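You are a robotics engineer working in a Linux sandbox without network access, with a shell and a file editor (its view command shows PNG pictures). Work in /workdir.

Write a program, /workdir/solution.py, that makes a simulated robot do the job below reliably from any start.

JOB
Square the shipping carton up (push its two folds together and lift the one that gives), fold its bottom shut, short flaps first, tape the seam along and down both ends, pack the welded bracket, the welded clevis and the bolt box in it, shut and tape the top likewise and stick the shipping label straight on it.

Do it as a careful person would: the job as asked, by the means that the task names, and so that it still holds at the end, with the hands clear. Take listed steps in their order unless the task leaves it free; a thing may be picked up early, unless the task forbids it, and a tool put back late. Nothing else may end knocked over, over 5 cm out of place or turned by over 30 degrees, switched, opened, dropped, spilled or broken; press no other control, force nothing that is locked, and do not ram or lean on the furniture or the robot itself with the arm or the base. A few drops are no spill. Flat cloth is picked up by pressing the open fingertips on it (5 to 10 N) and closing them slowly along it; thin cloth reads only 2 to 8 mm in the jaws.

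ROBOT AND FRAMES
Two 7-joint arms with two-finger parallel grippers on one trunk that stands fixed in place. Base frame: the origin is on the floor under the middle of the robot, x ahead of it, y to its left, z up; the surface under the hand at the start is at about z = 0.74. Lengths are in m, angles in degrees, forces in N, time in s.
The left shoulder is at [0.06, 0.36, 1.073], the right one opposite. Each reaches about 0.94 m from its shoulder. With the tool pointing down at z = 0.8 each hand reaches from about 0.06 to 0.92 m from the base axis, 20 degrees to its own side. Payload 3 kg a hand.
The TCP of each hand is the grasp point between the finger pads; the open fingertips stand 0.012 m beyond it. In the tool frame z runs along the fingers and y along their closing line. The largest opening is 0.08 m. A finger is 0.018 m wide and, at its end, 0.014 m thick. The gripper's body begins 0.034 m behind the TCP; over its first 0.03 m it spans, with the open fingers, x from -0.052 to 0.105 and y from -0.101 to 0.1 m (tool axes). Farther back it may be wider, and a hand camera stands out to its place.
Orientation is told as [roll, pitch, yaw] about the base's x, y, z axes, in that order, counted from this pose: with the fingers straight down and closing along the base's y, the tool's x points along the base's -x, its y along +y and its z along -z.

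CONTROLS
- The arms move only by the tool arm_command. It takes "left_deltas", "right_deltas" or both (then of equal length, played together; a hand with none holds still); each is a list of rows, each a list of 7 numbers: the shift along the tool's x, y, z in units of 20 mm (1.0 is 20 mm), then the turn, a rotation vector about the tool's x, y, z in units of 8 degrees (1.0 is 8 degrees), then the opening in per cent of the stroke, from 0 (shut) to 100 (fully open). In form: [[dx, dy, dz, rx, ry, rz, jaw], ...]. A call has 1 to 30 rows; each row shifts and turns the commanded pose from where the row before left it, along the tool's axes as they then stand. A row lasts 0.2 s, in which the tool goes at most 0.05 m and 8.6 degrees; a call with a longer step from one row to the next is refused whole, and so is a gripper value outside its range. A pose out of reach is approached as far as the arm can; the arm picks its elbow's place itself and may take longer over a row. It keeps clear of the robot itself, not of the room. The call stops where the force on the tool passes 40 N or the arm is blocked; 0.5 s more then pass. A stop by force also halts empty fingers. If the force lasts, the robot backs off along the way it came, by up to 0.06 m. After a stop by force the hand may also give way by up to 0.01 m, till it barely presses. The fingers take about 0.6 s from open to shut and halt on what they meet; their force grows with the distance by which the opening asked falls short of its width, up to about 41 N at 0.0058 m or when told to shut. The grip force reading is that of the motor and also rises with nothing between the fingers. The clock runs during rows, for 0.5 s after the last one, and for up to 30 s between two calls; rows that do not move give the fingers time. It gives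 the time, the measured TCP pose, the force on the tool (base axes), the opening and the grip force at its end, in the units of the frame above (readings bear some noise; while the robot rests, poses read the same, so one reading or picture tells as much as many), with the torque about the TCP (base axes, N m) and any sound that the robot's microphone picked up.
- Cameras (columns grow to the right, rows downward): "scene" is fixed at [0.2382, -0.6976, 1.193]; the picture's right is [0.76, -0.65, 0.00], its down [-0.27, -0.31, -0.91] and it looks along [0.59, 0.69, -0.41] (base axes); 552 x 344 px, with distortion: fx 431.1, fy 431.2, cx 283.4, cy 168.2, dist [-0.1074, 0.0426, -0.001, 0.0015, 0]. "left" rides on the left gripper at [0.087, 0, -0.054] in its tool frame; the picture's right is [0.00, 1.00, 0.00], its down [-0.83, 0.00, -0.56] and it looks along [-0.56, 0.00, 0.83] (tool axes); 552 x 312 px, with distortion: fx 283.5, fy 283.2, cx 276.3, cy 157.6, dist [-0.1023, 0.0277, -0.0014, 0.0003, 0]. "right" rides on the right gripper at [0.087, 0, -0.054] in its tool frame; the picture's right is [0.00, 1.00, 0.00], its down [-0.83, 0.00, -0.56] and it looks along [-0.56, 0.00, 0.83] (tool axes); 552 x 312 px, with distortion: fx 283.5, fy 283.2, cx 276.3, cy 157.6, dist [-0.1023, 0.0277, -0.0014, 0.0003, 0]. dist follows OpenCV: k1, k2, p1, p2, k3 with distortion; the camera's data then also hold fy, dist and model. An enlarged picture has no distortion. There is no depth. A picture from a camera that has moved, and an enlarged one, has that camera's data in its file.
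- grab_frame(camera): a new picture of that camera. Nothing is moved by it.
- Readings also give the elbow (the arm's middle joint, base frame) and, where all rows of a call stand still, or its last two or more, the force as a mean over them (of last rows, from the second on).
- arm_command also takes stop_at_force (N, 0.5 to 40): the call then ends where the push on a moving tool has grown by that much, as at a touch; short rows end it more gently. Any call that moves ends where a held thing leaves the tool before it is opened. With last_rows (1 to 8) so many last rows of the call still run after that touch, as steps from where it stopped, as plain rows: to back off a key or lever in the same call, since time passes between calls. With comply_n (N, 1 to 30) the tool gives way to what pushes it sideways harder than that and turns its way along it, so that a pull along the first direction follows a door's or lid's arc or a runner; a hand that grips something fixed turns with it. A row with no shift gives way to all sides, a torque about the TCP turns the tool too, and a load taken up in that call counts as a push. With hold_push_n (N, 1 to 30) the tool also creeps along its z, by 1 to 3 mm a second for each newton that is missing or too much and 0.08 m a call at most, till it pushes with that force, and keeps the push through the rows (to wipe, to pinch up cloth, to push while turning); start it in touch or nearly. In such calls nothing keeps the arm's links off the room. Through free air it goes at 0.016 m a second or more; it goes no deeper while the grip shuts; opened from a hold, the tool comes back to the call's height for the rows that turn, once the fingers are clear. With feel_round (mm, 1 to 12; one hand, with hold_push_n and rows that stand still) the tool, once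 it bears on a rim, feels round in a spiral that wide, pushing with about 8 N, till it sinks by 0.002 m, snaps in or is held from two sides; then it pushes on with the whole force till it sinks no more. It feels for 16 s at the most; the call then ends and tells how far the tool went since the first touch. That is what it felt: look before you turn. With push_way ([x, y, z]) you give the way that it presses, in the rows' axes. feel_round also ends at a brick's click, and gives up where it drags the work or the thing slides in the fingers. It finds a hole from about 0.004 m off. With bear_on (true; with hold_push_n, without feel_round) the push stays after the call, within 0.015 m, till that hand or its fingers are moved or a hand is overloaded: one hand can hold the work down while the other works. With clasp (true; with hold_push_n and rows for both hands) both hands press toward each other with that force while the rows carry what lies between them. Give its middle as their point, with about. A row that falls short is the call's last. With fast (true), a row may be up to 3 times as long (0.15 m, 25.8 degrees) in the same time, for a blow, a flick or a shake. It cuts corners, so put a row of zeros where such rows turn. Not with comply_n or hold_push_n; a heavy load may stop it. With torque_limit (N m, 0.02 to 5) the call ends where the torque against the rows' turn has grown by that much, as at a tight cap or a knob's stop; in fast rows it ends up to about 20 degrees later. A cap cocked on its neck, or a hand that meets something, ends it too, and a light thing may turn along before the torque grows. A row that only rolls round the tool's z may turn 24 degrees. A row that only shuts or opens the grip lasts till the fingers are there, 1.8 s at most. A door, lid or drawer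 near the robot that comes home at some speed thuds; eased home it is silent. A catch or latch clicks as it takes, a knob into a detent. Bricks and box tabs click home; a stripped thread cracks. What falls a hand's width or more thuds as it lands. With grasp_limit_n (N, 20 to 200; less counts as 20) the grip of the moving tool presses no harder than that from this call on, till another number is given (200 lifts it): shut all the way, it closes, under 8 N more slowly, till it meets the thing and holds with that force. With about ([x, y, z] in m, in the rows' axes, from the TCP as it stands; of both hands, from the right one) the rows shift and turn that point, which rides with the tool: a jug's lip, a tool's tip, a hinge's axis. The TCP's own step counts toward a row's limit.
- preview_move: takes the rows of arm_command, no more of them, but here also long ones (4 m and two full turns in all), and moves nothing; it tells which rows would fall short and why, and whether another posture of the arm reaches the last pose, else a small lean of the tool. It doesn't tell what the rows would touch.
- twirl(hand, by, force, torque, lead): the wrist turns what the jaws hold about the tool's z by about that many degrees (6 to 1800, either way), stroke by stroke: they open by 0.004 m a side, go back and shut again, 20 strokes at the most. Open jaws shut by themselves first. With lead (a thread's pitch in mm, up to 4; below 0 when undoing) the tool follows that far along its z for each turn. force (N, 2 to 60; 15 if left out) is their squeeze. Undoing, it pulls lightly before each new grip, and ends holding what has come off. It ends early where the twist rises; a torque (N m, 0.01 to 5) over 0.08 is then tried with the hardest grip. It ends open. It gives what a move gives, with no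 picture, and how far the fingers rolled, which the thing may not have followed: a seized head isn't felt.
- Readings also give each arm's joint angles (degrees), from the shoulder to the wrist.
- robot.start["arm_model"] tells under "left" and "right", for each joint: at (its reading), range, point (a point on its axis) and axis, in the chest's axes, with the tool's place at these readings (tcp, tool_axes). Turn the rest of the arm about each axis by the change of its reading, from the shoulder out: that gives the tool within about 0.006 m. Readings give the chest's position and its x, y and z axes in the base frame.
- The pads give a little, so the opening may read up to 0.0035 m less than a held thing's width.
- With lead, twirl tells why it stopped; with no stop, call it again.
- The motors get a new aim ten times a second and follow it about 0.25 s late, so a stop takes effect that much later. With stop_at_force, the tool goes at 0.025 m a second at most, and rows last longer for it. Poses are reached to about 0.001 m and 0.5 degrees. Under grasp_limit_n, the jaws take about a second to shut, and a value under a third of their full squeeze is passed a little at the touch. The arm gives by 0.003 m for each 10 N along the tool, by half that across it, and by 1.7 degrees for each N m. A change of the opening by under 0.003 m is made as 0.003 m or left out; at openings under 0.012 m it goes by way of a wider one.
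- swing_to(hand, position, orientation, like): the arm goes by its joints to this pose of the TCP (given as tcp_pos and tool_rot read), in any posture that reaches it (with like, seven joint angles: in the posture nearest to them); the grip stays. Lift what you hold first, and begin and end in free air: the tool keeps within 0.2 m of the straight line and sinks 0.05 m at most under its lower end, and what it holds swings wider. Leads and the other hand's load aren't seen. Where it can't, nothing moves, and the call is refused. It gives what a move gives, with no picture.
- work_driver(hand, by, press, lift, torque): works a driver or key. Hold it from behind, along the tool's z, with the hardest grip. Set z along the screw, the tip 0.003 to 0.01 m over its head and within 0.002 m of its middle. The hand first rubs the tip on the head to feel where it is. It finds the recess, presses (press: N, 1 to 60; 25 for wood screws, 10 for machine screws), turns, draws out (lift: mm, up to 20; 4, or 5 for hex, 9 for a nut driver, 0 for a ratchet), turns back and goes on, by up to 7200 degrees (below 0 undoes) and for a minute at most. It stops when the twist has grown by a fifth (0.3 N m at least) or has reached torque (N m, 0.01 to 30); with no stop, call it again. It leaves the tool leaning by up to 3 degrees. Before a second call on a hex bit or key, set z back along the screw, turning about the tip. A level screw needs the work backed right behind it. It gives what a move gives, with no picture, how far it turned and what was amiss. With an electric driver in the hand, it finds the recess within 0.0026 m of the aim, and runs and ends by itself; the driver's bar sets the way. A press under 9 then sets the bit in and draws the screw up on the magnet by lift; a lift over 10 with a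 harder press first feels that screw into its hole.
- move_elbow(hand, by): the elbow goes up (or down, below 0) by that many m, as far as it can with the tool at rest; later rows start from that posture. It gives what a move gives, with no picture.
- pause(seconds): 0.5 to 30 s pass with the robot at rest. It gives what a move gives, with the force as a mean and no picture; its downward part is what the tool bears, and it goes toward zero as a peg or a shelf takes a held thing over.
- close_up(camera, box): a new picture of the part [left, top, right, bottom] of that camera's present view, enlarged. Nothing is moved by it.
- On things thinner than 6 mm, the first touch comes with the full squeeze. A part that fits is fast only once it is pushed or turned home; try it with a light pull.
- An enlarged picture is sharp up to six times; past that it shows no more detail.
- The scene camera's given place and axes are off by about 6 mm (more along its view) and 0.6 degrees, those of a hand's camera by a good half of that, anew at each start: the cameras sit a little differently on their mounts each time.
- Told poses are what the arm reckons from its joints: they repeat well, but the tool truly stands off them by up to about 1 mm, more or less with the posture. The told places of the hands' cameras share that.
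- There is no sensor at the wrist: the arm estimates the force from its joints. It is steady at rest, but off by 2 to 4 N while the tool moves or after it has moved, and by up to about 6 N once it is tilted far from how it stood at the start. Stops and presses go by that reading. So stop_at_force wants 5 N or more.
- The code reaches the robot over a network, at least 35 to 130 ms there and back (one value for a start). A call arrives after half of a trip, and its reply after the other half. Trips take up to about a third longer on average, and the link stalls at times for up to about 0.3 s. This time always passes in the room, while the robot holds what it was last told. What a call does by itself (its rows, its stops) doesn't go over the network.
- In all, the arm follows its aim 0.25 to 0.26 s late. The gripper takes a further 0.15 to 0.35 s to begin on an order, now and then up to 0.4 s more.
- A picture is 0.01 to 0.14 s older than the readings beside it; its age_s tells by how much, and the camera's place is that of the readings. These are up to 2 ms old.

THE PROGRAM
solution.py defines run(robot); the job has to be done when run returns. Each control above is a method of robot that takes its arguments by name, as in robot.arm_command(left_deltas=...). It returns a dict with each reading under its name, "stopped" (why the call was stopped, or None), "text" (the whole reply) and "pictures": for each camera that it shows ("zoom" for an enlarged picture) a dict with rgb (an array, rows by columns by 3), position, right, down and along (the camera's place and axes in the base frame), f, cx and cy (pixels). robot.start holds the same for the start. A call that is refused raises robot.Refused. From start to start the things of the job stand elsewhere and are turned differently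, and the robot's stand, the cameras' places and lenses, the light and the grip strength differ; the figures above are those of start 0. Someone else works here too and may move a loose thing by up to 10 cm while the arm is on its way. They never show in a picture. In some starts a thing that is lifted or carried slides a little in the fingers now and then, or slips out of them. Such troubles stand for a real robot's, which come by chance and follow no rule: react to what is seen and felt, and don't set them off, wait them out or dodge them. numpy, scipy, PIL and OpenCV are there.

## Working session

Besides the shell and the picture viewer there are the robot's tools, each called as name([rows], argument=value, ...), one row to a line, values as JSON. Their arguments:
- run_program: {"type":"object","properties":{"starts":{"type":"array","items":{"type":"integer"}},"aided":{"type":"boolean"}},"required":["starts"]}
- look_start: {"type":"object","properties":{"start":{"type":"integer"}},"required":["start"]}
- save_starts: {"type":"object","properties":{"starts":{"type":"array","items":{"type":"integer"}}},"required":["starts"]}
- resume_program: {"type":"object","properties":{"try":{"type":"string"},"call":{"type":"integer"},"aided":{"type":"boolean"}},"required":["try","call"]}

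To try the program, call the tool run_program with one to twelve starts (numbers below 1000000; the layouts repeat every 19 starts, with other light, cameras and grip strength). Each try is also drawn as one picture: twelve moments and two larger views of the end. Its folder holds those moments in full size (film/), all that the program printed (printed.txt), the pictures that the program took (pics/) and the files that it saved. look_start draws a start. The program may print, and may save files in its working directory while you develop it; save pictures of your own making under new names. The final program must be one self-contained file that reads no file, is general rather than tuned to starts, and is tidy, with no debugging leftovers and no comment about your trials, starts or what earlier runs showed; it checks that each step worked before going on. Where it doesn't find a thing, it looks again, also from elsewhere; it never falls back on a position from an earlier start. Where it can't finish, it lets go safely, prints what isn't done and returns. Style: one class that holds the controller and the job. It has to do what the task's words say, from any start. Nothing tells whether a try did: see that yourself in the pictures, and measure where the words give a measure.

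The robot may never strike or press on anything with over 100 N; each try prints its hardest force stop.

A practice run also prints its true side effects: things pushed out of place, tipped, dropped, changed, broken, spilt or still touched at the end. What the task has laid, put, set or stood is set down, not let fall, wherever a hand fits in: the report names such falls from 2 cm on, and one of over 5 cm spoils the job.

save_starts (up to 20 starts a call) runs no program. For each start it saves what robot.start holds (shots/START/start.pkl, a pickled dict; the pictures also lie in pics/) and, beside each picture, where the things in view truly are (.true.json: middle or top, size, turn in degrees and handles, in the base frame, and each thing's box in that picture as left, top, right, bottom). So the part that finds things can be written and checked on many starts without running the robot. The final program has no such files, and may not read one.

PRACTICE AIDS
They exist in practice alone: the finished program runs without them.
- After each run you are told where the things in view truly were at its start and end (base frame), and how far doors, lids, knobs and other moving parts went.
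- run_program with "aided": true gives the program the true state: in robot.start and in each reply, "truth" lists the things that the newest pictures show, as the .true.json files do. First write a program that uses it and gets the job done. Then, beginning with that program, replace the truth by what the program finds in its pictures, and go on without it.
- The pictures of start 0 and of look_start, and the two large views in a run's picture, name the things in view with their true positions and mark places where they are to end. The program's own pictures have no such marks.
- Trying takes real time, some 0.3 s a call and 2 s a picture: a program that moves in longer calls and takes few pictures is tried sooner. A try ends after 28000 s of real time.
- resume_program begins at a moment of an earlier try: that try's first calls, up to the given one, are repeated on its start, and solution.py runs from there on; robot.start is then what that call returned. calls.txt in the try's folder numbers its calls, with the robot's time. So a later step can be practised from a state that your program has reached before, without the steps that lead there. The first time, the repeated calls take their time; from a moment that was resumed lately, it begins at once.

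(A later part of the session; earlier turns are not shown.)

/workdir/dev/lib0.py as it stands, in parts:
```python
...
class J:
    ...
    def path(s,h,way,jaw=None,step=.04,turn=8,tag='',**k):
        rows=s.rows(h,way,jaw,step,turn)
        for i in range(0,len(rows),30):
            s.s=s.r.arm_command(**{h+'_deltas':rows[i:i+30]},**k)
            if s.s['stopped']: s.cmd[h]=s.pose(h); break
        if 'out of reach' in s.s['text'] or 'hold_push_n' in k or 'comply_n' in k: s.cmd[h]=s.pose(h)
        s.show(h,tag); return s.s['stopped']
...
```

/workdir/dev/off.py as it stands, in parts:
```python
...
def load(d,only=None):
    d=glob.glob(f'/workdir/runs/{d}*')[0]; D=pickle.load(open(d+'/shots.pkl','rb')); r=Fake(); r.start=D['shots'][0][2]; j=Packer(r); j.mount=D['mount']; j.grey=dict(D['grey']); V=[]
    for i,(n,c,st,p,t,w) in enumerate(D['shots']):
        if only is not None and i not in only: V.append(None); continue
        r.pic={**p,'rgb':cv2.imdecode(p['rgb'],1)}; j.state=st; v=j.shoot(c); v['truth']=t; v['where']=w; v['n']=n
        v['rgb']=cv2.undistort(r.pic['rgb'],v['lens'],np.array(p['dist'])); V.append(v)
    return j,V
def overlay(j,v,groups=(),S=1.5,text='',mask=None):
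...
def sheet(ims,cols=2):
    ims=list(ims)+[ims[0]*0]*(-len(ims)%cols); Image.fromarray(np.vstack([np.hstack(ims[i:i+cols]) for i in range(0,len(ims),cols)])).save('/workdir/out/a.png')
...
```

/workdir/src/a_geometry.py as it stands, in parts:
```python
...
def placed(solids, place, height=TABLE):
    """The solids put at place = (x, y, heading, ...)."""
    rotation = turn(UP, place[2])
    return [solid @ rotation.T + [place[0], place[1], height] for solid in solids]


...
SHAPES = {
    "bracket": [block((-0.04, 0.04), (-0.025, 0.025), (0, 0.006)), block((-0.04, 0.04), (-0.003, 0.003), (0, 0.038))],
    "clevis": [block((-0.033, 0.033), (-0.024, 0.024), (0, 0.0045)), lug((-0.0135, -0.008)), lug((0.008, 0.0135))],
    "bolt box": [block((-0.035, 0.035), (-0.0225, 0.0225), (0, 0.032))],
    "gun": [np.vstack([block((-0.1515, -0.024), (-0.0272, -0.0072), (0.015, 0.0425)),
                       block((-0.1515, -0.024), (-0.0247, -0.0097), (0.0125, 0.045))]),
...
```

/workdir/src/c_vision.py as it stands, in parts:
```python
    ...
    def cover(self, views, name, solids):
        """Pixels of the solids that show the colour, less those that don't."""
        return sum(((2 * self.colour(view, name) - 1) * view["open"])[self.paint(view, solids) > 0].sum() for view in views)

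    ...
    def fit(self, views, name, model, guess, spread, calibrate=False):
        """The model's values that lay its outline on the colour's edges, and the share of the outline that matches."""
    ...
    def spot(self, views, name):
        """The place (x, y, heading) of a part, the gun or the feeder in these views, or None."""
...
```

```bash
cd /workdir; python3 - <<'E'
import sys; sys.path.insert(0,'dev')
from off import *
ims=[]
for s in (100,109):
    j,V=load(f'081_start{s}',only=range(60))
    v=[v for v in V if v and 'take_gun' in v['where']][0]
    j.places={}; p=j.spot([v],'gun'); t=v['truth']['red tape gun']; tp=(*t['centre'][:2],t['yaw'])
    print(p,j.cover([v],'gun',placed(SHAPES['gun'],p)),j.cover([v],'gun',placed(SHAPES['gun'],tp)),j.fit([v],'gun',lambda q:placed(SHAPES['gun'],q),tp,(.03,.03,20)))
    ims+= [overlay(j,v,[placed(SHAPES['gun'],p)],1.1),overlay(j,v,[placed(SHAPES['gun'],tp)],1.1,mask='gun')]
sheet(ims)
E
```

```text
Traceback (most recent call last):
  File "<stdin>", line 6, in <module>
IndexError: list index out of range
```

View /workdir/out/a.png

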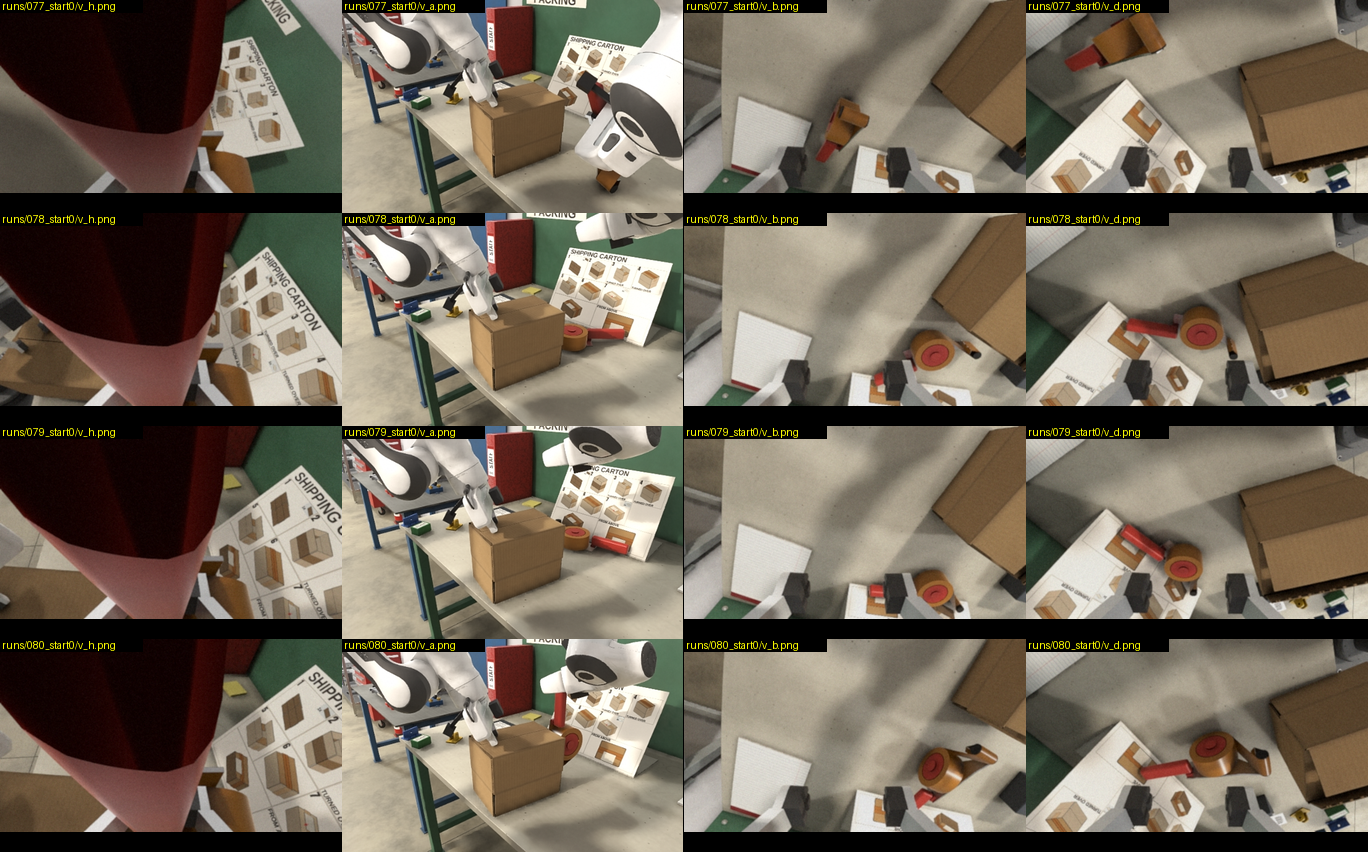

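```bash
cd /workdir; python3 - <<'E'
import sys; sys.path.insert(0,'dev')
from off import *
ims=[]
for s in (100,109):
    j,V=load(f'081_start{s}',only=range(60))
    v=[v for v in V if v and 'find' in v['where'] and v['side']=='right' and v['n']>100][0]
    j.places={}; p=j.spot([v],'gun'); t=v['truth']['red tape gun']; tp=(*t['centre'][:2],t['yaw'])
    print(p,j.cover([v],'gun',placed(SHAPES['gun'],p)),j.cover([v],'gun',placed(SHAPES['gun'],tp)),j.fit([v],'gun',lambda q:placed(SHAPES['gun'],q),tp,(.03,.03,20)))
    ims+= [overlay(j,v,[placed(SHAPES['gun'],p)],0.9),overlay(j,v,[placed(SHAPES['gun'],tp)],0.9,mask='gun')]
sheet(ims)
E
```

```text
[   0.779    -0.6386 -110.1024] 4544.479 9010.479 (array([ 0.7499, -0.7037, 32.2779]), np.float64(0.725609756097561))
[   0.7935   -0.506  -129.9975] 4635.495 8075.218 (array([ 0.7433, -0.5557,  9.9002]), np.float64(0.7315436241610739))
```

```bash
cd /workdir; wc -l src/*; cat src/a_geometry.py src/b_motion.py
```

```text
  188 src/a_geometry.py
  176 src/b_motion.py
  211 src/c_vision.py
   99 src/d_find.py
  118 src/e_parts.py
  476 src/f_job.py
 1268 total
"""Makes up a shipping carton, packs it, seals it and labels it, with two arms and their hand cameras.

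A pose is (position, rotation matrix) of a TCP in the base frame; lengths are in m, angles in degrees.
Things are found by fitting the outline of a few convex solids to a colour in the pictures.
"""
from contextlib import suppress

import cv2
import numpy as np
from scipy.spatial.transform import Rotation

UP = np.array([0.0, 0.0, 1.0])
SIGN = {"left": 1, "right": -1}
OTHER = {"left": "right", "right": "left"}
TOOL_DOWN = np.diag([-1.0, 1.0, -1.0])
CAMERA_PLACE = np.array([0.087, 0.0, -0.054])
CAMERA_TILT = 34.0
TABLE = 0.74

# The carton: hinge lines, board, and the height of its middle on open flaps and on its shut bottom.
LENGTH, WIDTH, FLAP, BOARD = 0.22, 0.15, 0.075, 0.0035
SHORT_HINGE, LONG_HINGE = 0.047, 0.051
ON_FLAPS, ON_BOTTOM = TABLE + 0.126, TABLE + 0.052

# The tape gun: where it is gripped (its own frame), the lean at which the handle's tail bears on the hand, so
# that the head can't sag, and the roller and the blade from the grip (toward the tail, toward the roll).
GUN_GRIP, GUN_LEAN = np.array([-0.042, -0.017, 0.029]), 19
ROLLER, BLADE, ROLLER_RADIUS = np.array([-0.184, -0.0335]), np.array([-0.1735, -0.0085]), 0.012

# The label is three stiff panels long; the feeder's place is that of the label's middle on it.
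PANEL, LABEL_HEIGHT = 0.038, 0.075

# The parts: the width that is gripped, and the TCP's height for a deep grip and for one by the very top.
PARTS = {"bracket": (0.006, 0.768, 0.783), "clevis": (0.027, 0.768, 0.784), "bolt box": (0.045, 0.762, 0.777)}

# Colours as (log red/green, log blue/green) against the table's grey.
TINTS = {"card": (0.17, -0.25), "tape": (0.45, -0.72), "gun": (0.8, 0.0),
         "bracket": (-0.42, 0.52), "clevis": (0.16, -0.95), "bolt box": (-0.42, -0.28)}


def cos(degrees):
    return np.cos(np.radians(degrees))


def sin(degrees):
    return np.sin(np.radians(degrees))


def way(azimuth):
    return np.array([cos(azimuth), sin(azimuth), 0.0])


def bearing(vector):
    return np.degrees(np.arctan2(vector[1], vector[0]))


def wrap(angle, period=360.0):
    return (angle + period / 2) % period - period / 2


def turn(axis, degrees):
    return Rotation.from_rotvec(axis * np.radians(degrees)).as_matrix()


def axes(x, z):
    return np.column_stack([x, np.cross(z, x), z])


def hand(azimuth, lean=0.0):
    """Fingers down with the camera toward azimuth; the wrist then leans toward the camera's side."""
    return turn(way(azimuth + 90), lean) @ axes(way(azimuth), -UP)


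def touch(rotation, point, normal, finger=0, half_opening=0.04):
    """The pose whose fingertips (or the one finger +1 or -1) just meet a face with this outward normal."""
    x, y, _ = np.tanh(8 * rotation.T @ normal)
    tip = [-0.009 * x, finger * (half_opening + 0.007) - abs(finger) * 0.007 * y, 0.012]
    return point - rotation @ tip, rotation


def shifted(pose, vector):
    return pose[0] + vector, pose[1]


def raised(pose, height):
    return shifted(pose, UP * height)


def clasp(centre, azimuth, gap, roll, lean):
    """Both hands' poses with their fingertips gap to either side of centre, rolled about the line between them."""
    return [touch(turn(way(azimuth), roll) @ hand(azimuth + (0 if sign * lean > 0 else 180), lean),
                  centre + sign * gap * way(azimuth), sign * way(azimuth)) for sign in SIGN.values()]


def on_flap(hinge, outward, angle, radius, gap):
    """A point gap off the outer face of a flap that is turned inward by angle, and that face's normal."""
    normal = outward * cos(angle) + UP * sin(angle)
    return hinge + radius * (UP * cos(angle) - outward * sin(angle)) + normal * (BOARD / 2 + gap), normal


def pinch(hinge, heading, pitch, short):
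    """Fingers that close in an upright plane, pitched down, with their tips short of a label's first hinge."""
    along = way(heading) * cos(pitch) - UP * sin(pitch)
    return hinge - (short + 0.012) * along, axes(way(heading + 90), along)


def viewpoint(target, azimuth, tilt, distance):
    """The pose whose camera looks at target from that side, tilted that far from straight above."""
    rotation = hand(azimuth, tilt - CAMERA_TILT)
    return target + distance * (way(azimuth) * sin(tilt) + UP * cos(tilt)) - rotation @ CAMERA_PLACE, rotation


def block(xs, ys, zs):
    return np.array([(x, y, z) for x in xs for y in ys for z in zs], float)


def disc(x, y, radius, zs):
    return np.array([(x + radius * cos(a), y + radius * sin(a), z) for a in range(0, 360, 20) for z in zs])


def placed(solids, place, height=TABLE):
    """The solids put at place = (x, y, heading, ...)."""
    rotation = turn(UP, place[2])
    return [solid @ rotation.T + [place[0], place[1], height] for solid in solids]


def carton_shape(shear, flaps, lower):
    """Walls and flaps about the carton's middle; flaps (far, left, near, right) and lower are turned inward."""
    end, side = way(0) * LENGTH / 2, way(shear) * WIDTH / 2
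    corners = [end - side, end + side, side - end, -end - side, end - side]
    solids = []
    for k, (a, b) in enumerate(zip(corners, corners[1:])):
        length, hinge = np.linalg.norm(b - a), (SHORT_HINGE, LONG_HINGE)[k % 2]
        along = (b - a) / length
        out = np.cross(along, UP)
        solids.append(a + block((0, length), (0, BOARD), (-hinge, hinge)) @ [along, out, UP])
        flap = block((0.003, length - 0.003), (-BOARD / 2, BOARD / 2), (0, FLAP))
        for up, angle in ((UP, flaps[k]), (-UP, lower)):
            frame = [along, out * cos(angle) + up * sin(angle), up * cos(angle) - out * sin(angle)]
            solids.append(a + up * hinge + out * BOARD / 2 + flap @ frame)
    return solids


def lying_carton(place):
    """The carton on a long wall; place is (x, y, heading, shear), and a shear of 2 degrees is flat."""
    solids = [solid @ turn(way(0), 90).T for solid in carton_shape(place[3], (0, 0, 0, 0), 0)]
    return placed(solids, place, TABLE + BOARD + WIDTH / 2 * sin(place[3]))


def lug(ys):
    outline = [(-0.022, 0.0045), (0.022, 0.0045)] + [(0.0137 * cos(a), 0.027 + 0.0137 * sin(a)) for a in range(20, 161, 35)]
    return np.array([(x, y, z) for x, z in outline for y in ys])


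SHAPES = {
    "bracket": [block((-0.04, 0.04), (-0.025, 0.025), (0, 0.006)), block((-0.04, 0.04), (-0.003, 0.003), (0, 0.038))],
    "clevis": [block((-0.033, 0.033), (-0.024, 0.024), (0, 0.0045)), lug((-0.0135, -0.008)), lug((0.008, 0.0135))],
    "bolt box": [block((-0.035, 0.035), (-0.0225, 0.0225), (0, 0.032))],
    "gun": [np.vstack([block((-0.1515, -0.024), (-0.0272, -0.0072), (0.015, 0.0425)),
                       block((-0.1515, -0.024), (-0.0247, -0.0097), (0.0125, 0.045))]),
            disc(0.0365, 0.0095, 0.0363, (0.053, 0.055))],
    "feeder": [block((-0.0237, 0.084), (-0.0587, 0.0587), (0, 0.0715))],
    "label": [block((-1.5 * PANEL, 1.5 * PANEL), (-PANEL, PANEL), (0, 0.0003))],
}

# Boxes round the carton: lying, on its flaps, and on its bottom with the long flaps spread.
CARTON_BOUNDS = {None: [block((-0.187, 0.187), (-0.127, 0.127), (0, 0.012))],
                 ON_FLAPS: [block((-0.116, 0.116), (-0.081, 0.081), (0, 0.254))],
                 ON_BOTTOM: [block((-0.116, 0.116), (-0.081, 0.081), (0, 0.18)), block((-0.11, 0.11), (-0.153, 0.153), (0, 0.125))]}


def hand_shape(opening):
    """Two fingers, body, camera, the box opposite the camera, and wrist, in the tool frame."""
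    half = opening / 2
    fingers = [np.vstack([block((-0.009, 0.009), (s * half, s * (half + 0.014)), [0.012]),
                          block((-0.011, 0.011), (s * half, s * (half + 0.028)), [-0.034])]) for s in (1, -1)]
    return fingers + [block((-0.022, 0.022), (-0.101, 0.101), (-0.105, -0.034)),
                      block((0.07, 0.105), (-0.014, 0.014), (-0.072, -0.036)),
                      block((-0.052, -0.02), (-0.022, 0.022), (-0.08, -0.042)),
                      disc(0, 0, 0.055, (-0.26, -0.105))]


def hand_points(opening):
    """Points all over the hand, in the tool frame."""
    shares = np.linspace(0, 1, 9)[:, None, None, None]
    return np.vstack([(shares * solid[:, None] + (1 - shares) * solid).reshape(-1, 3) for solid in hand_shape(opening)[:5]])


class Packer:
    """The controller and the job."""

    def __init__(self, robot):
        self.robot = robot
        self.state = robot.start
        self.aim = {side: self.pose(side) for side in SIGN}
        self.jaw = {side: 100.0 for side in SIGN}
        self.mount = {side: np.zeros(6) for side in SIGN}
        self.grey = {}
        self.front_edge, self.left_edge = 0.5, 0.62
        self.places = {}
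        self.level = None
        self.carried = None
        self.tipped = set()

    # ------------------------------------------------------------------ moving

    def pose(self, side):
        rotation = Rotation.from_euler("xyz", self.state[side + "_tool_rot"], degrees=True).as_matrix()
        return np.array(self.state[side + "_tcp_pos"]), rotation @ TOOL_DOWN

    def force(self, side):
        return np.array(self.state[side + "_force"])

    def move(self, routes, step=0.045, **options):
        """Plays each hand's poses together, in rows of at most step; True if a touch that was asked for ended it."""
        rows = {side: [] for side in routes}
        for poses in zip(*routes.values()):
            legs = {}
            for side, (position, rotation) in zip(routes, poses):
                start, facing = self.aim[side]
                legs[side] = position - start, Rotation.from_matrix(facing.T @ rotation).as_rotvec(), facing
                self.aim[side] = position, rotation
            count = int(np.ceil(max(max(np.linalg.norm(shift) / step, np.linalg.norm(spin) / np.radians(8.4), 0.5)
                                    for shift, spin, _ in legs.values()) - 1e-6))
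            for side, (shift, spin, facing) in legs.items():
                for i in range(count):
                    local = (facing @ Rotation.from_rotvec(spin * i / count).as_matrix()).T @ shift
                    rows[side].append([*(local / count / 0.02).tolist(), *(np.degrees(spin) / count / 8).tolist(),
                                       float(self.jaw[side])])
        for first in range(0, max(map(len, rows.values())), 30):
            self.state = self.robot.arm_command(**{side + "_deltas": rows[side][first:first + 30] for side in rows}, **options)
            if self.state["stopped"] or "out of reach" in self.state["text"]:
                short = max(np.linalg.norm(self.pose(side)[0] - self.aim[side][0]) for side in routes)
                self.aim.update({side: self.pose(side) for side in (SIGN if self.state["stopped"] else routes)})
                if self.state["stopped"] and "stop_at_force" in options:
                    return True
                if self.state["stopped"] or short > 0.01:
                    raise RuntimeError(self.state["stopped"] or "a pose is out of reach")
        return False

    def go(self, side, *poses, jaw=None, **options):
        if jaw is not None:
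            self.jaw[side] = jaw
        return self.move({side: poses}, **options)

    def go_both(self, *pairs, jaw=None, **options):
        if jaw is not None:
            self.jaw = dict.fromkeys(SIGN, jaw)
        return self.move(dict(zip(SIGN, zip(*pairs))), **options)

    def shift(self, side, vector, **options):
        return self.go(side, shifted(self.aim[side], vector), **options)

    def grip(self, side, jaw):
        self.go(side, self.aim[side], jaw=jaw)
        return self.state[side + "_width"]

    @staticmethod
    def wrist_angle(side, rotation):
        """The camera's azimuth, counted on within the range that this wrist turns through."""
        middle = 180 - 55 * SIGN[side]
        return middle + wrap(bearing(rotation[:, 0]) - middle)

    def reaches(self, side, pose, margin=0.0):
        arm = pose[0] - 0.207 * pose[1][:, 2] - [0.06, 0.36 * SIGN[side], 1.073]
        twist = self.wrist_angle(side, pose[1]) - bearing(arm) - (180 - 45 * SIGN[side])
        return np.linalg.norm(arm) < 0.785 - margin and abs(twist) < 145 and pose[0][1] * SIGN[side] > margin - 0.3

    def travel(self, goals, height=1.05, **options):
        """Up to a free height, across while the wrist turns the way it can, and on to each goal."""
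        routes = {}
        for side, goal in goals.items():
            start = self.aim[side]
            first, last = (raised(pose, max(0.0, height - pose[0][2])) for pose in (start, goal))
            begin, end = self.wrist_angle(side, start[1]), self.wrist_angle(side, goal[1])
            spin = Rotation.from_matrix(turn(UP, begin - end) @ goal[1] @ start[1].T).as_rotvec()
            across = [(first[0] + (last[0] - first[0]) * t,
                       turn(UP, (end - begin) * t) @ Rotation.from_rotvec(spin * t).as_matrix() @ start[1]) for t in (0.5, 1)]
            routes[side] = [first, *across, goal]
        self.move(routes, **options)

    def rest(self, *sides):
        """Takes the hands out of the way and their elbows back up."""
        spots = {side: (np.array([0.5, 0.5 * SIGN[side], 1.07]), hand(180)) for side in sides}
        spots = {side: spot for side, spot in spots.items() if np.linalg.norm(spot[0] - self.aim[side][0]) > 0.01}
        if spots:
            self.travel(spots)
        for side in sides:
            if abs(self.state[side + "_joint angles"][2]) > 25:
                with suppress(self.robot.Refused):
                    self.state = self.robot.swing_to(hand=side, position=self.aim[side][0].tolist(), orientation=[0.0, 0.0, 0.0],
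                                                     like=[-15.0 * SIGN[side], -12.0, 0.0, 135.0, 0.0, 60.0, -15.0 * SIGN[side]])
                self.aim[side] = self.pose(side)

    def press(self, side, pose, force):
        """Sinks from a pose that is in touch till the hand presses down with about this force; gives the depth."""
        depth = 0.0
        for _ in range(3):
            missing = force - self.force(side)[2]
            if abs(missing) < 2:
                break
            depth = np.clip(depth + missing / 2800, -0.012, 0.014)
            self.go(side, raised(pose, -depth), step=0.003)
        return depth

    def set_down(self, pose):
        """Lowers the carried thing onto the work top and draws the hand up from it."""
        side = self.carried[0]
        self.go(side, raised(pose, 0.012), step=0.02)
        self.go(side, raised(pose, -0.001), stop_at_force=8)
        self.carried = None
        self.grip(side, min(100, (self.state[side + "_width"] + 0.026) / 0.0008))
        self.shift(side, UP * 0.1)

    def let_go(self):
        """Puts back what is still carried, opens the hands a little and draws them up from whatever they touch."""
        self.state = self.robot.pause(seconds=0.8)
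        self.aim = {side: self.pose(side) for side in SIGN}
        if self.carried:
            side, name, grasp = self.carried
            with suppress(RuntimeError):
                if self.state[side + "_width"] > 0.002:
                    self.shift(side, UP * max(0.03, 1.05 + 0.1 * (name == "gun") - self.aim[side][0][2]), step=0.02)
                    self.travel({side: raised(grasp, 0.05)}, step=0.03)
                    self.set_down(grasp)
            if self.carried:
                self.places[name], self.carried = np.array([*self.pose(side)[0][:2], self.places[name][2]]), None
        for side in SIGN:
            with suppress(RuntimeError):
                self.grip(side, min(100, self.state[side + "_width"] / 0.0008 + 25))
        for side in SIGN:
            with suppress(RuntimeError):
                self.shift(side, -0.02 * self.aim[side][1][:, 2], step=0.01)
                self.shift(side, UP * max(0.0, 1.03 - self.aim[side][0][2]), step=0.03)

    def repeat(self, action, done, tries=4):
        """Does the action till done() finds that it has worked."""
        reason = "it has no effect"
        for _ in range(tries):
            try:
                action()
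            except (RuntimeError, self.robot.Refused) as trouble:
                reason = str(trouble)
                self.let_go()
            if done():
                return
        raise RuntimeError(reason)

    def view_pose(self, side, target, azimuth, tilt, distance):
        """A viewpoint on target; where it is too far for the arm, a more slanting one from nearer the shoulder."""
        target = np.array([*target, TABLE][:3])
        toward = azimuth + wrap(bearing([0.06, 0.36 * SIGN[side]] - target[:2]) - azimuth)
        for share in np.arange(0, 1.01, 0.05):
            pose = viewpoint(target, azimuth + (toward - azimuth) * share, tilt + 35 * share, distance + 0.15 * share)
            if self.reaches(side, pose, 0.01):
                break
        return pose

    def look(self, height=1.05, **wishes):
        """Views for each hand's (target, azimuth, tilt, distance)."""
        self.travel({side: self.view_pose(side, *wish) for side, wish in wishes.items()}, height)
        self.aim.update({side: self.pose(side) for side in wishes if np.linalg.norm(self.pose(side)[0] - self.aim[side][0]) > 0.0025})
        return [self.shoot(side) for side in wishes]
```

```bash
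cd /workdir; cat src/c_vision.py src/d_find.py
```

```text
    # ------------------------------------------------------------------ seeing

    def shoot(self, side):
        """A new picture of that hand's camera: undistorted, as tint and light, with the hands masked out."""
        picture = self.robot.grab_frame(camera=side)["pictures"][side]
        lens = np.array([[picture["f"], 0, picture["cx"]], [0, picture.get("fy", picture["f"]), picture["cy"]], [0, 0, 1]])
        rgb = cv2.undistort(np.asarray(picture["rgb"], np.float32), lens, np.array(picture.get("dist", [0.0] * 5)))
        rgb = cv2.GaussianBlur(rgb, (0, 0), 0.8) + 4
        light = rgb[..., 1]
        tint = np.log(rgb[..., ::2] / light[..., None])
        if side not in self.grey:
            table = (light > np.median(light)) & (np.abs(tint - [0.03, -0.07]).max(axis=2) < 0.16)
            self.grey[side] = np.median(tint[table], axis=0), np.median(light[table])
        view = {"side": side, "lens": lens, "origin": np.array(picture["position"]),
                "axes": np.column_stack([picture["right"], picture["down"], picture["along"]]),
                "tint": tint - self.grey[side][0], "light": light / self.grey[side][1]}
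        hands = []
        for each in SIGN:
            position, rotation = self.pose(each)
            solids = hand_shape(self.state[each + "_width"])[:2 if each == side else None]
            hands += [solid @ rotation.T + position for solid in solids]
        view["open"] = cv2.dilate(self.paint(view, hands), np.ones((13, 13))) == 0
        return view

    def camera(self, view, mount=None):
        """The true place and axes of a view's camera; mount is its shift and turn on the hand."""
        mount = self.mount[view["side"]] if mount is None else mount
        return view["origin"] + view["axes"] @ mount[:3], view["axes"] @ Rotation.from_rotvec(mount[3:]).as_matrix()

    def project(self, view, points, mount=None):
        origin, frame = self.camera(view, mount)
        local = (points - origin) @ frame @ view["lens"].T
        return local[..., :2] / np.maximum(local[..., 2:], 0.02)

    def ground(self, view, pixel, height):
        """The point at that height which shows in this pixel."""
        origin, frame = self.camera(view)
        ray = frame @ np.linalg.solve(view["lens"], [pixel[0], pixel[1], 1.0])
        return origin + ray * (height - origin[2]) / min(ray[2], -1e-3)

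    def paint(self, view, solids):
        """The pixels that the solids cover."""
        canvas = np.zeros(view["light"].shape, np.uint8)
        origin, frame = self.camera(view)
        for solid in solids:
            if ((solid - origin) @ frame[:, 2]).min() > 0.005:
                hull = cv2.convexHull((self.project(view, solid) * 8).astype(np.int32))
                cv2.fillConvexPoly(canvas, hull, 1, shift=3)
        return canvas

    def sample(self, view, image, points):
        """The image's values at these points of the room; nan where they are out of sight."""
        pixels = self.project(view, points).astype(np.float32).reshape(-1, points.shape[-2], 2)
        image = np.where(view["open"], image, np.nan).astype(np.float32)
        return cv2.remap(image, pixels, None, cv2.INTER_LINEAR, borderValue=np.nan).reshape(points.shape[:-1])

    def colour(self, view, name):
        """How much each pixel looks like the named thing, from 0 to 1."""
        if name not in view:
            tint, light = view["tint"], view["light"]
            if name == "feeder":
                share = (0.9 - light) / 0.5 * (np.abs(cv2.blur(tint, (3, 3)) - [-0.08, 0.19]).max(axis=2) < 0.14)
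            elif name == "label":
                share = cv2.morphologyEx((light - 0.3) / 0.6 * (tint[..., 1] > -0.1), cv2.MORPH_CLOSE, np.ones((5, 5)))
            else:
                r, b = TINTS[name]
                size = np.hypot(r, b)
                along, aside = tint @ [r / size, b / size], tint @ [b / size, -r / size]
                share = along / size * (np.abs(aside) < 0.08 + 0.25 * along)
            share = np.clip(share, 0, 1).astype(np.float32)
            if name not in ("card", "tape", "label"):
                inside = np.zeros(share.shape, np.uint8)
                for outline in self.blobs(share * view["open"]):
                    cv2.fillPoly(inside, [cv2.convexHull(outline) if name in ("bolt box", "feeder") else outline], 1)
                share = np.maximum(share, cv2.erode(inside, np.ones((5, 5))))
            view[name] = share
        return view[name]

    @staticmethod
    def blobs(share):
        outlines = cv2.findContours((share > 0.5).astype(np.uint8), cv2.RETR_EXTERNAL, cv2.CHAIN_APPROX_SIMPLE)[0]
        return sorted((o for o in outlines if cv2.contourArea(o) > 80), key=cv2.contourArea, reverse=True)

    def cover(self, views, name, solids):
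        """Pixels of the solids that show the colour, less those that don't."""
        return sum(((2 * self.colour(view, name) - 1) * view["open"])[self.paint(view, solids) > 0].sum() for view in views)

    @staticmethod
    def silhouette(pixels, sizes):
        """Points along the outer outline of projected solids, as weights on their corners, with outward normals."""
        hulls = []
        for start, size in zip(np.cumsum([0] + sizes), sizes):
            first = start + cv2.convexHull(pixels[start:start + size].astype(np.float32), returnPoints=False).ravel()
            second = np.roll(first, -1)
            step = pixels[second] - pixels[first]
            length = np.linalg.norm(step, axis=1) + 1e-9
            normal = step[:, ::-1] * [1, -1] / length[:, None]
            hulls.append((first, second, length, normal))
        first, second, length, normal = (np.concatenate(part) for part in zip(*hulls))
        counts = np.minimum(np.round(length / 4), 150).astype(int)
        edge = np.repeat(np.arange(len(first)), counts)
        share = (np.arange(len(edge)) - np.repeat(np.cumsum(counts) - counts, counts) + 0.5) / counts[edge]
        weights = np.zeros((len(edge), len(pixels)))
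        weights[np.arange(len(edge)), first[edge]] = 1 - share
        weights[np.arange(len(edge)), second[edge]] = share
        beyond = weights @ pixels + 0.4 * normal[edge]
        outer = np.ones(len(edge), bool)
        for corners, _, _, normals in hulls:
            outer &= (beyond @ normals.T - (pixels[corners] * normals).sum(axis=1)).max(axis=1) > 0
        return weights[outer], normal[edge][outer]

    def edges(self, view, name, points, normals, reach):
        """For each outline point: is it in sight, how far out the colour ends, and how clear that edge is."""
        offsets = np.arange(-reach - 3, reach + 4)
        grid = (points[:, None] + normals[:, None] * offsets[:, None]).astype(np.float32)
        profile = cv2.remap(self.colour(view, name), grid, None, cv2.INTER_LINEAR)
        free = cv2.remap(view["open"].astype(np.float32), grid, None, cv2.INTER_NEAREST)
        windows = np.lib.stride_tricks.sliding_window_view(profile, 7, axis=1)
        fall = windows @ [0.2, 0.4, 0.4, 0, -0.4, -0.4, -0.2] * free[:, :-6] * free[:, 6:]
        best = (fall * np.exp(-0.5 * (offsets[3:-3] / reach) ** 2)).argmax(axis=1)
        rows = np.arange(len(points))
        window = windows[rows, best]
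        high, low = window[:, :3].max(axis=1), window[:, 4:].min(axis=1)
        fine = np.clip((window[:, 1:6] - low[:, None]) / (high - low + 1e-3)[:, None], 0, 1).sum(axis=1) - 2.5
        return free[:, reach] * free[:, reach + 6] > 0, best - reach + fine, fall[rows, best]

    def fit(self, views, name, model, guess, spread, calibrate=False):
        """The model's values that lay its outline on the colour's edges, and the share of the outline that matches."""
        count = len(guess)
        if calibrate:
            guess, spread = [*guess, *np.zeros(12)], [*spread, *np.tile([0.004] * 3 + [0.006] * 3, 2)]
        guess, spread = np.array(guess, float), np.array(spread, float)
        values, match = guess.copy(), 0.0
        for reach in (20, 12, 8, 5, 3, 3):
            trials = values + np.vstack([0 * spread, np.diag(spread) * 0.01])
            shapes = [model(trial[:count]) for trial in trials]
            matrix, target, seen, hits = [np.eye(len(values))], [(guess - values) / spread], 0, 0
            for view in views:
                at = count + 6 * (view["side"] == "right")
                pixels = np.array([self.project(view, np.vstack(shape), trial[at:at + 6] if calibrate else None)
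                                   for shape, trial in zip(shapes, trials)])
                weights, normals = self.silhouette(pixels[0], [len(solid) for solid in shapes[0]])
                if not len(weights):
                    continue
                visible, miss, clear = self.edges(view, name, weights @ pixels[0], normals, reach)
                good = visible & (clear > 0.35)
                trust = 0.4 * good / np.sqrt(1 + (3 * miss / reach) ** 2)
                slopes = ((weights @ (pixels[1:] - pixels[0])) * normals).sum(axis=2).T / 0.01
                matrix.append(slopes * trust[:, None])
                target.append(miss * trust)
                seen, hits = seen + visible.sum(), hits + (good & (np.abs(miss) < 2)).sum()
            values = values + spread * np.linalg.lstsq(np.vstack(matrix), np.concatenate(target), rcond=None)[0]
            match = hits / max(seen, 25)
        return values, match

    def search(self, views, name, model, guesses, spread, keep=3):
        """Fits the few guesses that cover the colour best; gives the best fit."""
        guesses = sorted(guesses, key=lambda guess: -self.cover(views, name, model(guess)))[:keep]
        fits = [self.fit(views, name, model, guess, spread) for guess in guesses]
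        return max(fits, key=lambda found: found[1], default=(None, 0.0))

    def spots(self, views, name, height):
        """Where the colour's larger blobs lie on the work top."""
        found = []
        for view in views:
            for outline in self.blobs(self.colour(view, name) * view["open"])[:6]:
                moments = cv2.moments(outline)
                point = self.ground(view, (moments["m10"] / moments["m00"], moments["m01"] / moments["m00"]), height)
                if 0.45 < point[0] < 1.0 and -0.9 < point[1] < self.left_edge + 0.02:
                    found.append(point)
        return found

    def spot(self, views, name):
        """The place (x, y, heading) of a part, the gun or the feeder in these views, or None."""
        middle, headings = {"gun": ((0.035, 0.009, 0.056), range(-180, 180, 10)),
                            "feeder": ((0.03, 0, 0.05), range(-40, 41, 20))}.get(name, ((0, 0, 0.018), range(0, 180, 15)))
        guesses = [(*(point - turn(UP, heading) @ middle)[:2], heading)
                   for point in self.spots(views, name, TABLE + middle[2]) for heading in headings]
        place, match = self.search(views, name, lambda p: placed(SHAPES[name], p), guesses, (0.03, 0.03, 20))
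        self.tipped.discard(name)
        if name in PARTS and name in self.places and match < 0.68:
            return self.spot_tipped(views, name)
        return place if match > 0.5 else None

    def spot_tipped(self, views, name):
        """The middle and the long way of a part that shows whole near its last place but doesn't stand upright."""
        for view in views:
            for outline in self.blobs(self.colour(view, name) * view["open"])[:3]:
                points = np.float32([self.ground(view, pixel, TABLE + 0.02)[:2] for pixel in outline[:, 0]])
                middle, size, heading = cv2.minAreaRect(points)
                if 0.04 < max(size) < 0.13 and min(size) > 0.02 and np.hypot(*(middle - self.places[name][:2])) < 0.25:
                    self.tipped.add(name)
                    return np.array([*middle, heading + 90 * (size[0] < size[1])])
        return None

    def spot_flat(self, views):
        """The place of the flat carton in these views, or None."""
        guesses = [(point[0], point[1] + shift, heading, 2.0) for point in self.spots(views, "card", TABLE + 0.01)
                   for heading in range(-135, -44, 10) for shift in (-0.04, 0, 0.04)]
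        place, match = self.search(views, "card", lying_carton, guesses, (0.05, 0.05, 15, 0.05))
        return place if match > 0.55 else None

    def table_edge(self, views, inward, offsets, stretch):
        """The offset along inward of the straight line, beside the given stretch, where the bright top begins."""
        lines = offsets[:, None, None] * inward + stretch[:, None] * np.abs(np.cross(UP, inward)) + UP * TABLE
        steps = np.hstack([np.log(self.sample(view, view["light"], lines + inward * 0.007)
                                  / self.sample(view, view["light"], lines - inward * 0.007)) for view in views])
        rise = np.clip(np.nan_to_num(steps), -0.25, 0.25).sum(axis=1) / (np.isfinite(steps).sum(axis=1) + 10)
        rise = np.convolve(rise, np.hanning(9), "same")
        return offsets[rise.argmax()]

    # ------------------------------------------------------------------ finding

    def scan(self):
        """Views of the whole work top, a pair at a time."""
        for left, right, azimuth in ((0.12, -0.4, 180), (-0.02, -0.62, 160), (0.3, -0.15, 200), (0.12, -0.4, 130)):
            yield self.look(left=((0.72, left), azimuth, 22, 0.45), right=((0.72, right), 360 - azimuth, 22, 0.45))

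    def find(self, name, side):
        """Looks for a thing where it was last seen, and then everywhere; notes its place."""
        for _ in range(3):
            if name in self.places:
                x, y, heading = self.places[name]
                wish = {"gun": ((x - 0.02, y, TABLE + 0.03), 260 + heading, 20, 0.26),
                        "feeder": ((x, y, TABLE + 0.07), 180 + heading, 35, 0.25)}.get(name, ((x, y), 180, 20, 0.28))
                place = self.spot(self.look(**{side: wish}), name)
                if place is not None:
                    self.places[name] = place
                    if np.hypot(place[0] - x, place[1] - y) < 0.03:
                        return place
                    continue
            self.places[name] = self.find_anywhere(name, lambda views: self.spot(views, name))
        raise RuntimeError(f"the {name} can't be made out")

    @staticmethod
    def first_sight(name, sights):
        for place in sights:
            if place is not None:
                return place
        raise RuntimeError(f"the {name} isn't to be seen")

    def find_anywhere(self, name, spot):
        return self.first_sight(name, map(spot, self.scan()))

    def view_lying(self):
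        x, y = self.places["carton"][:2]
        return self.look(left=((x, y + 0.13), 90, 35, 0.4), right=((x, y - 0.08), 290, 30, 0.38))

    def find_lying(self):
        """Notes the place and the shear of the carton while it lies on a long wall."""
        for _ in range(2):
            views = self.view_lying()
            x, y, heading, _ = self.places["carton"]
            guesses = [(x + dx, y + dy, heading, shear) for dx in (-0.06, 0, 0.06) for dy in (-0.06, 0, 0.06)
                       for shear in (2, 25, 50, 80)]
            place, match = self.search(views, "card", lying_carton, [self.places["carton"], *guesses], (0.04, 0.04, 10, 15))
            if match > 0.6:
                self.places["carton"] = place
                return place
            self.places["carton"] = self.find_anywhere("carton", self.spot_flat)
        raise RuntimeError("the lying carton can't be made out")

    def standing_carton(self, values):
        """The upright carton; values are x, y, heading, shear and the upper flaps' angles (far, left, near, right)."""
        return placed(carton_shape(values[3], values[4:], 0 if self.level == ON_FLAPS else 90), values, self.level)

    def view_standing(self, slant, sides):
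        return self.look(**{side: (self.at(0, 0, -0.03), 190 - 90 * SIGN[side] + slant, 45, 0.4) for side in sides})

    def find_standing(self, shorts, *longs, sides=SIGN):
        """Notes the place of the upright carton, whose flaps should stand about at these angles; gives their angles."""
        x, y, heading = self.places["carton"][:3]
        guesses = [(x + dx, y + dy, heading + turned, 90, shorts, angle, shorts, angle) for angle in longs
                   for dx in (0, -0.05, 0.05) for dy in (0, -0.05, 0.05) for turned in (0, -20, 20)]
        views = []
        for slant in (0, 35, -35):
            views += self.view_standing(slant, sides)
            values, match = self.search(views, "card", self.standing_carton, guesses, (0.03, 0.03, 10, 4, 15, 15, 15, 15))
            if match > 0.65 and len(views) > 1:
                self.places["carton"] = values[:4]
                return values[4:]
        raise RuntimeError("the upright carton can't be made out")

    def at(self, x, y, h=0.0):
        """The point x along the upright carton, y to its left and h over its long hinges."""
        east, north, heading = self.places["carton"][:3]
        return np.array([east, north, self.level + LONG_HINGE + h]) + way(heading) * x + way(heading + 90) * y

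    @property
    def heading(self):
        return self.places["carton"][2]

    def survey(self):
        """Finds the work top's edges and all things, and learns from the flat carton how the cameras sit."""
        views = next(self.scan())
        self.front_edge = self.table_edge(views, way(0), np.arange(0.44, 0.62, 0.002), np.arange(-0.5, 0.25, 0.01))
        self.left_edge = -self.table_edge(views, way(-90), np.arange(-0.58, -0.15, 0.002), np.arange(0.58, 0.86, 0.01))
        flat = self.spot_flat(views)
        self.places["carton"] = self.find_anywhere("carton", self.spot_flat) if flat is None else flat
        views += self.view_lying()
        values, match = self.fit(views, "card", lying_carton, self.places["carton"], (0.03, 0.03, 5, 0.05), calibrate=True)
        if match > 0.6:
            self.places["carton"], self.mount["left"], self.mount["right"] = values[:4], values[4:10], values[10:]
        for name in ("gun", "feeder", *PARTS):
            place = self.spot(views, name)
            if place is None:
                self.find(name, "right" if name == "gun" else "left")
            else:
                self.places[name] = place
```

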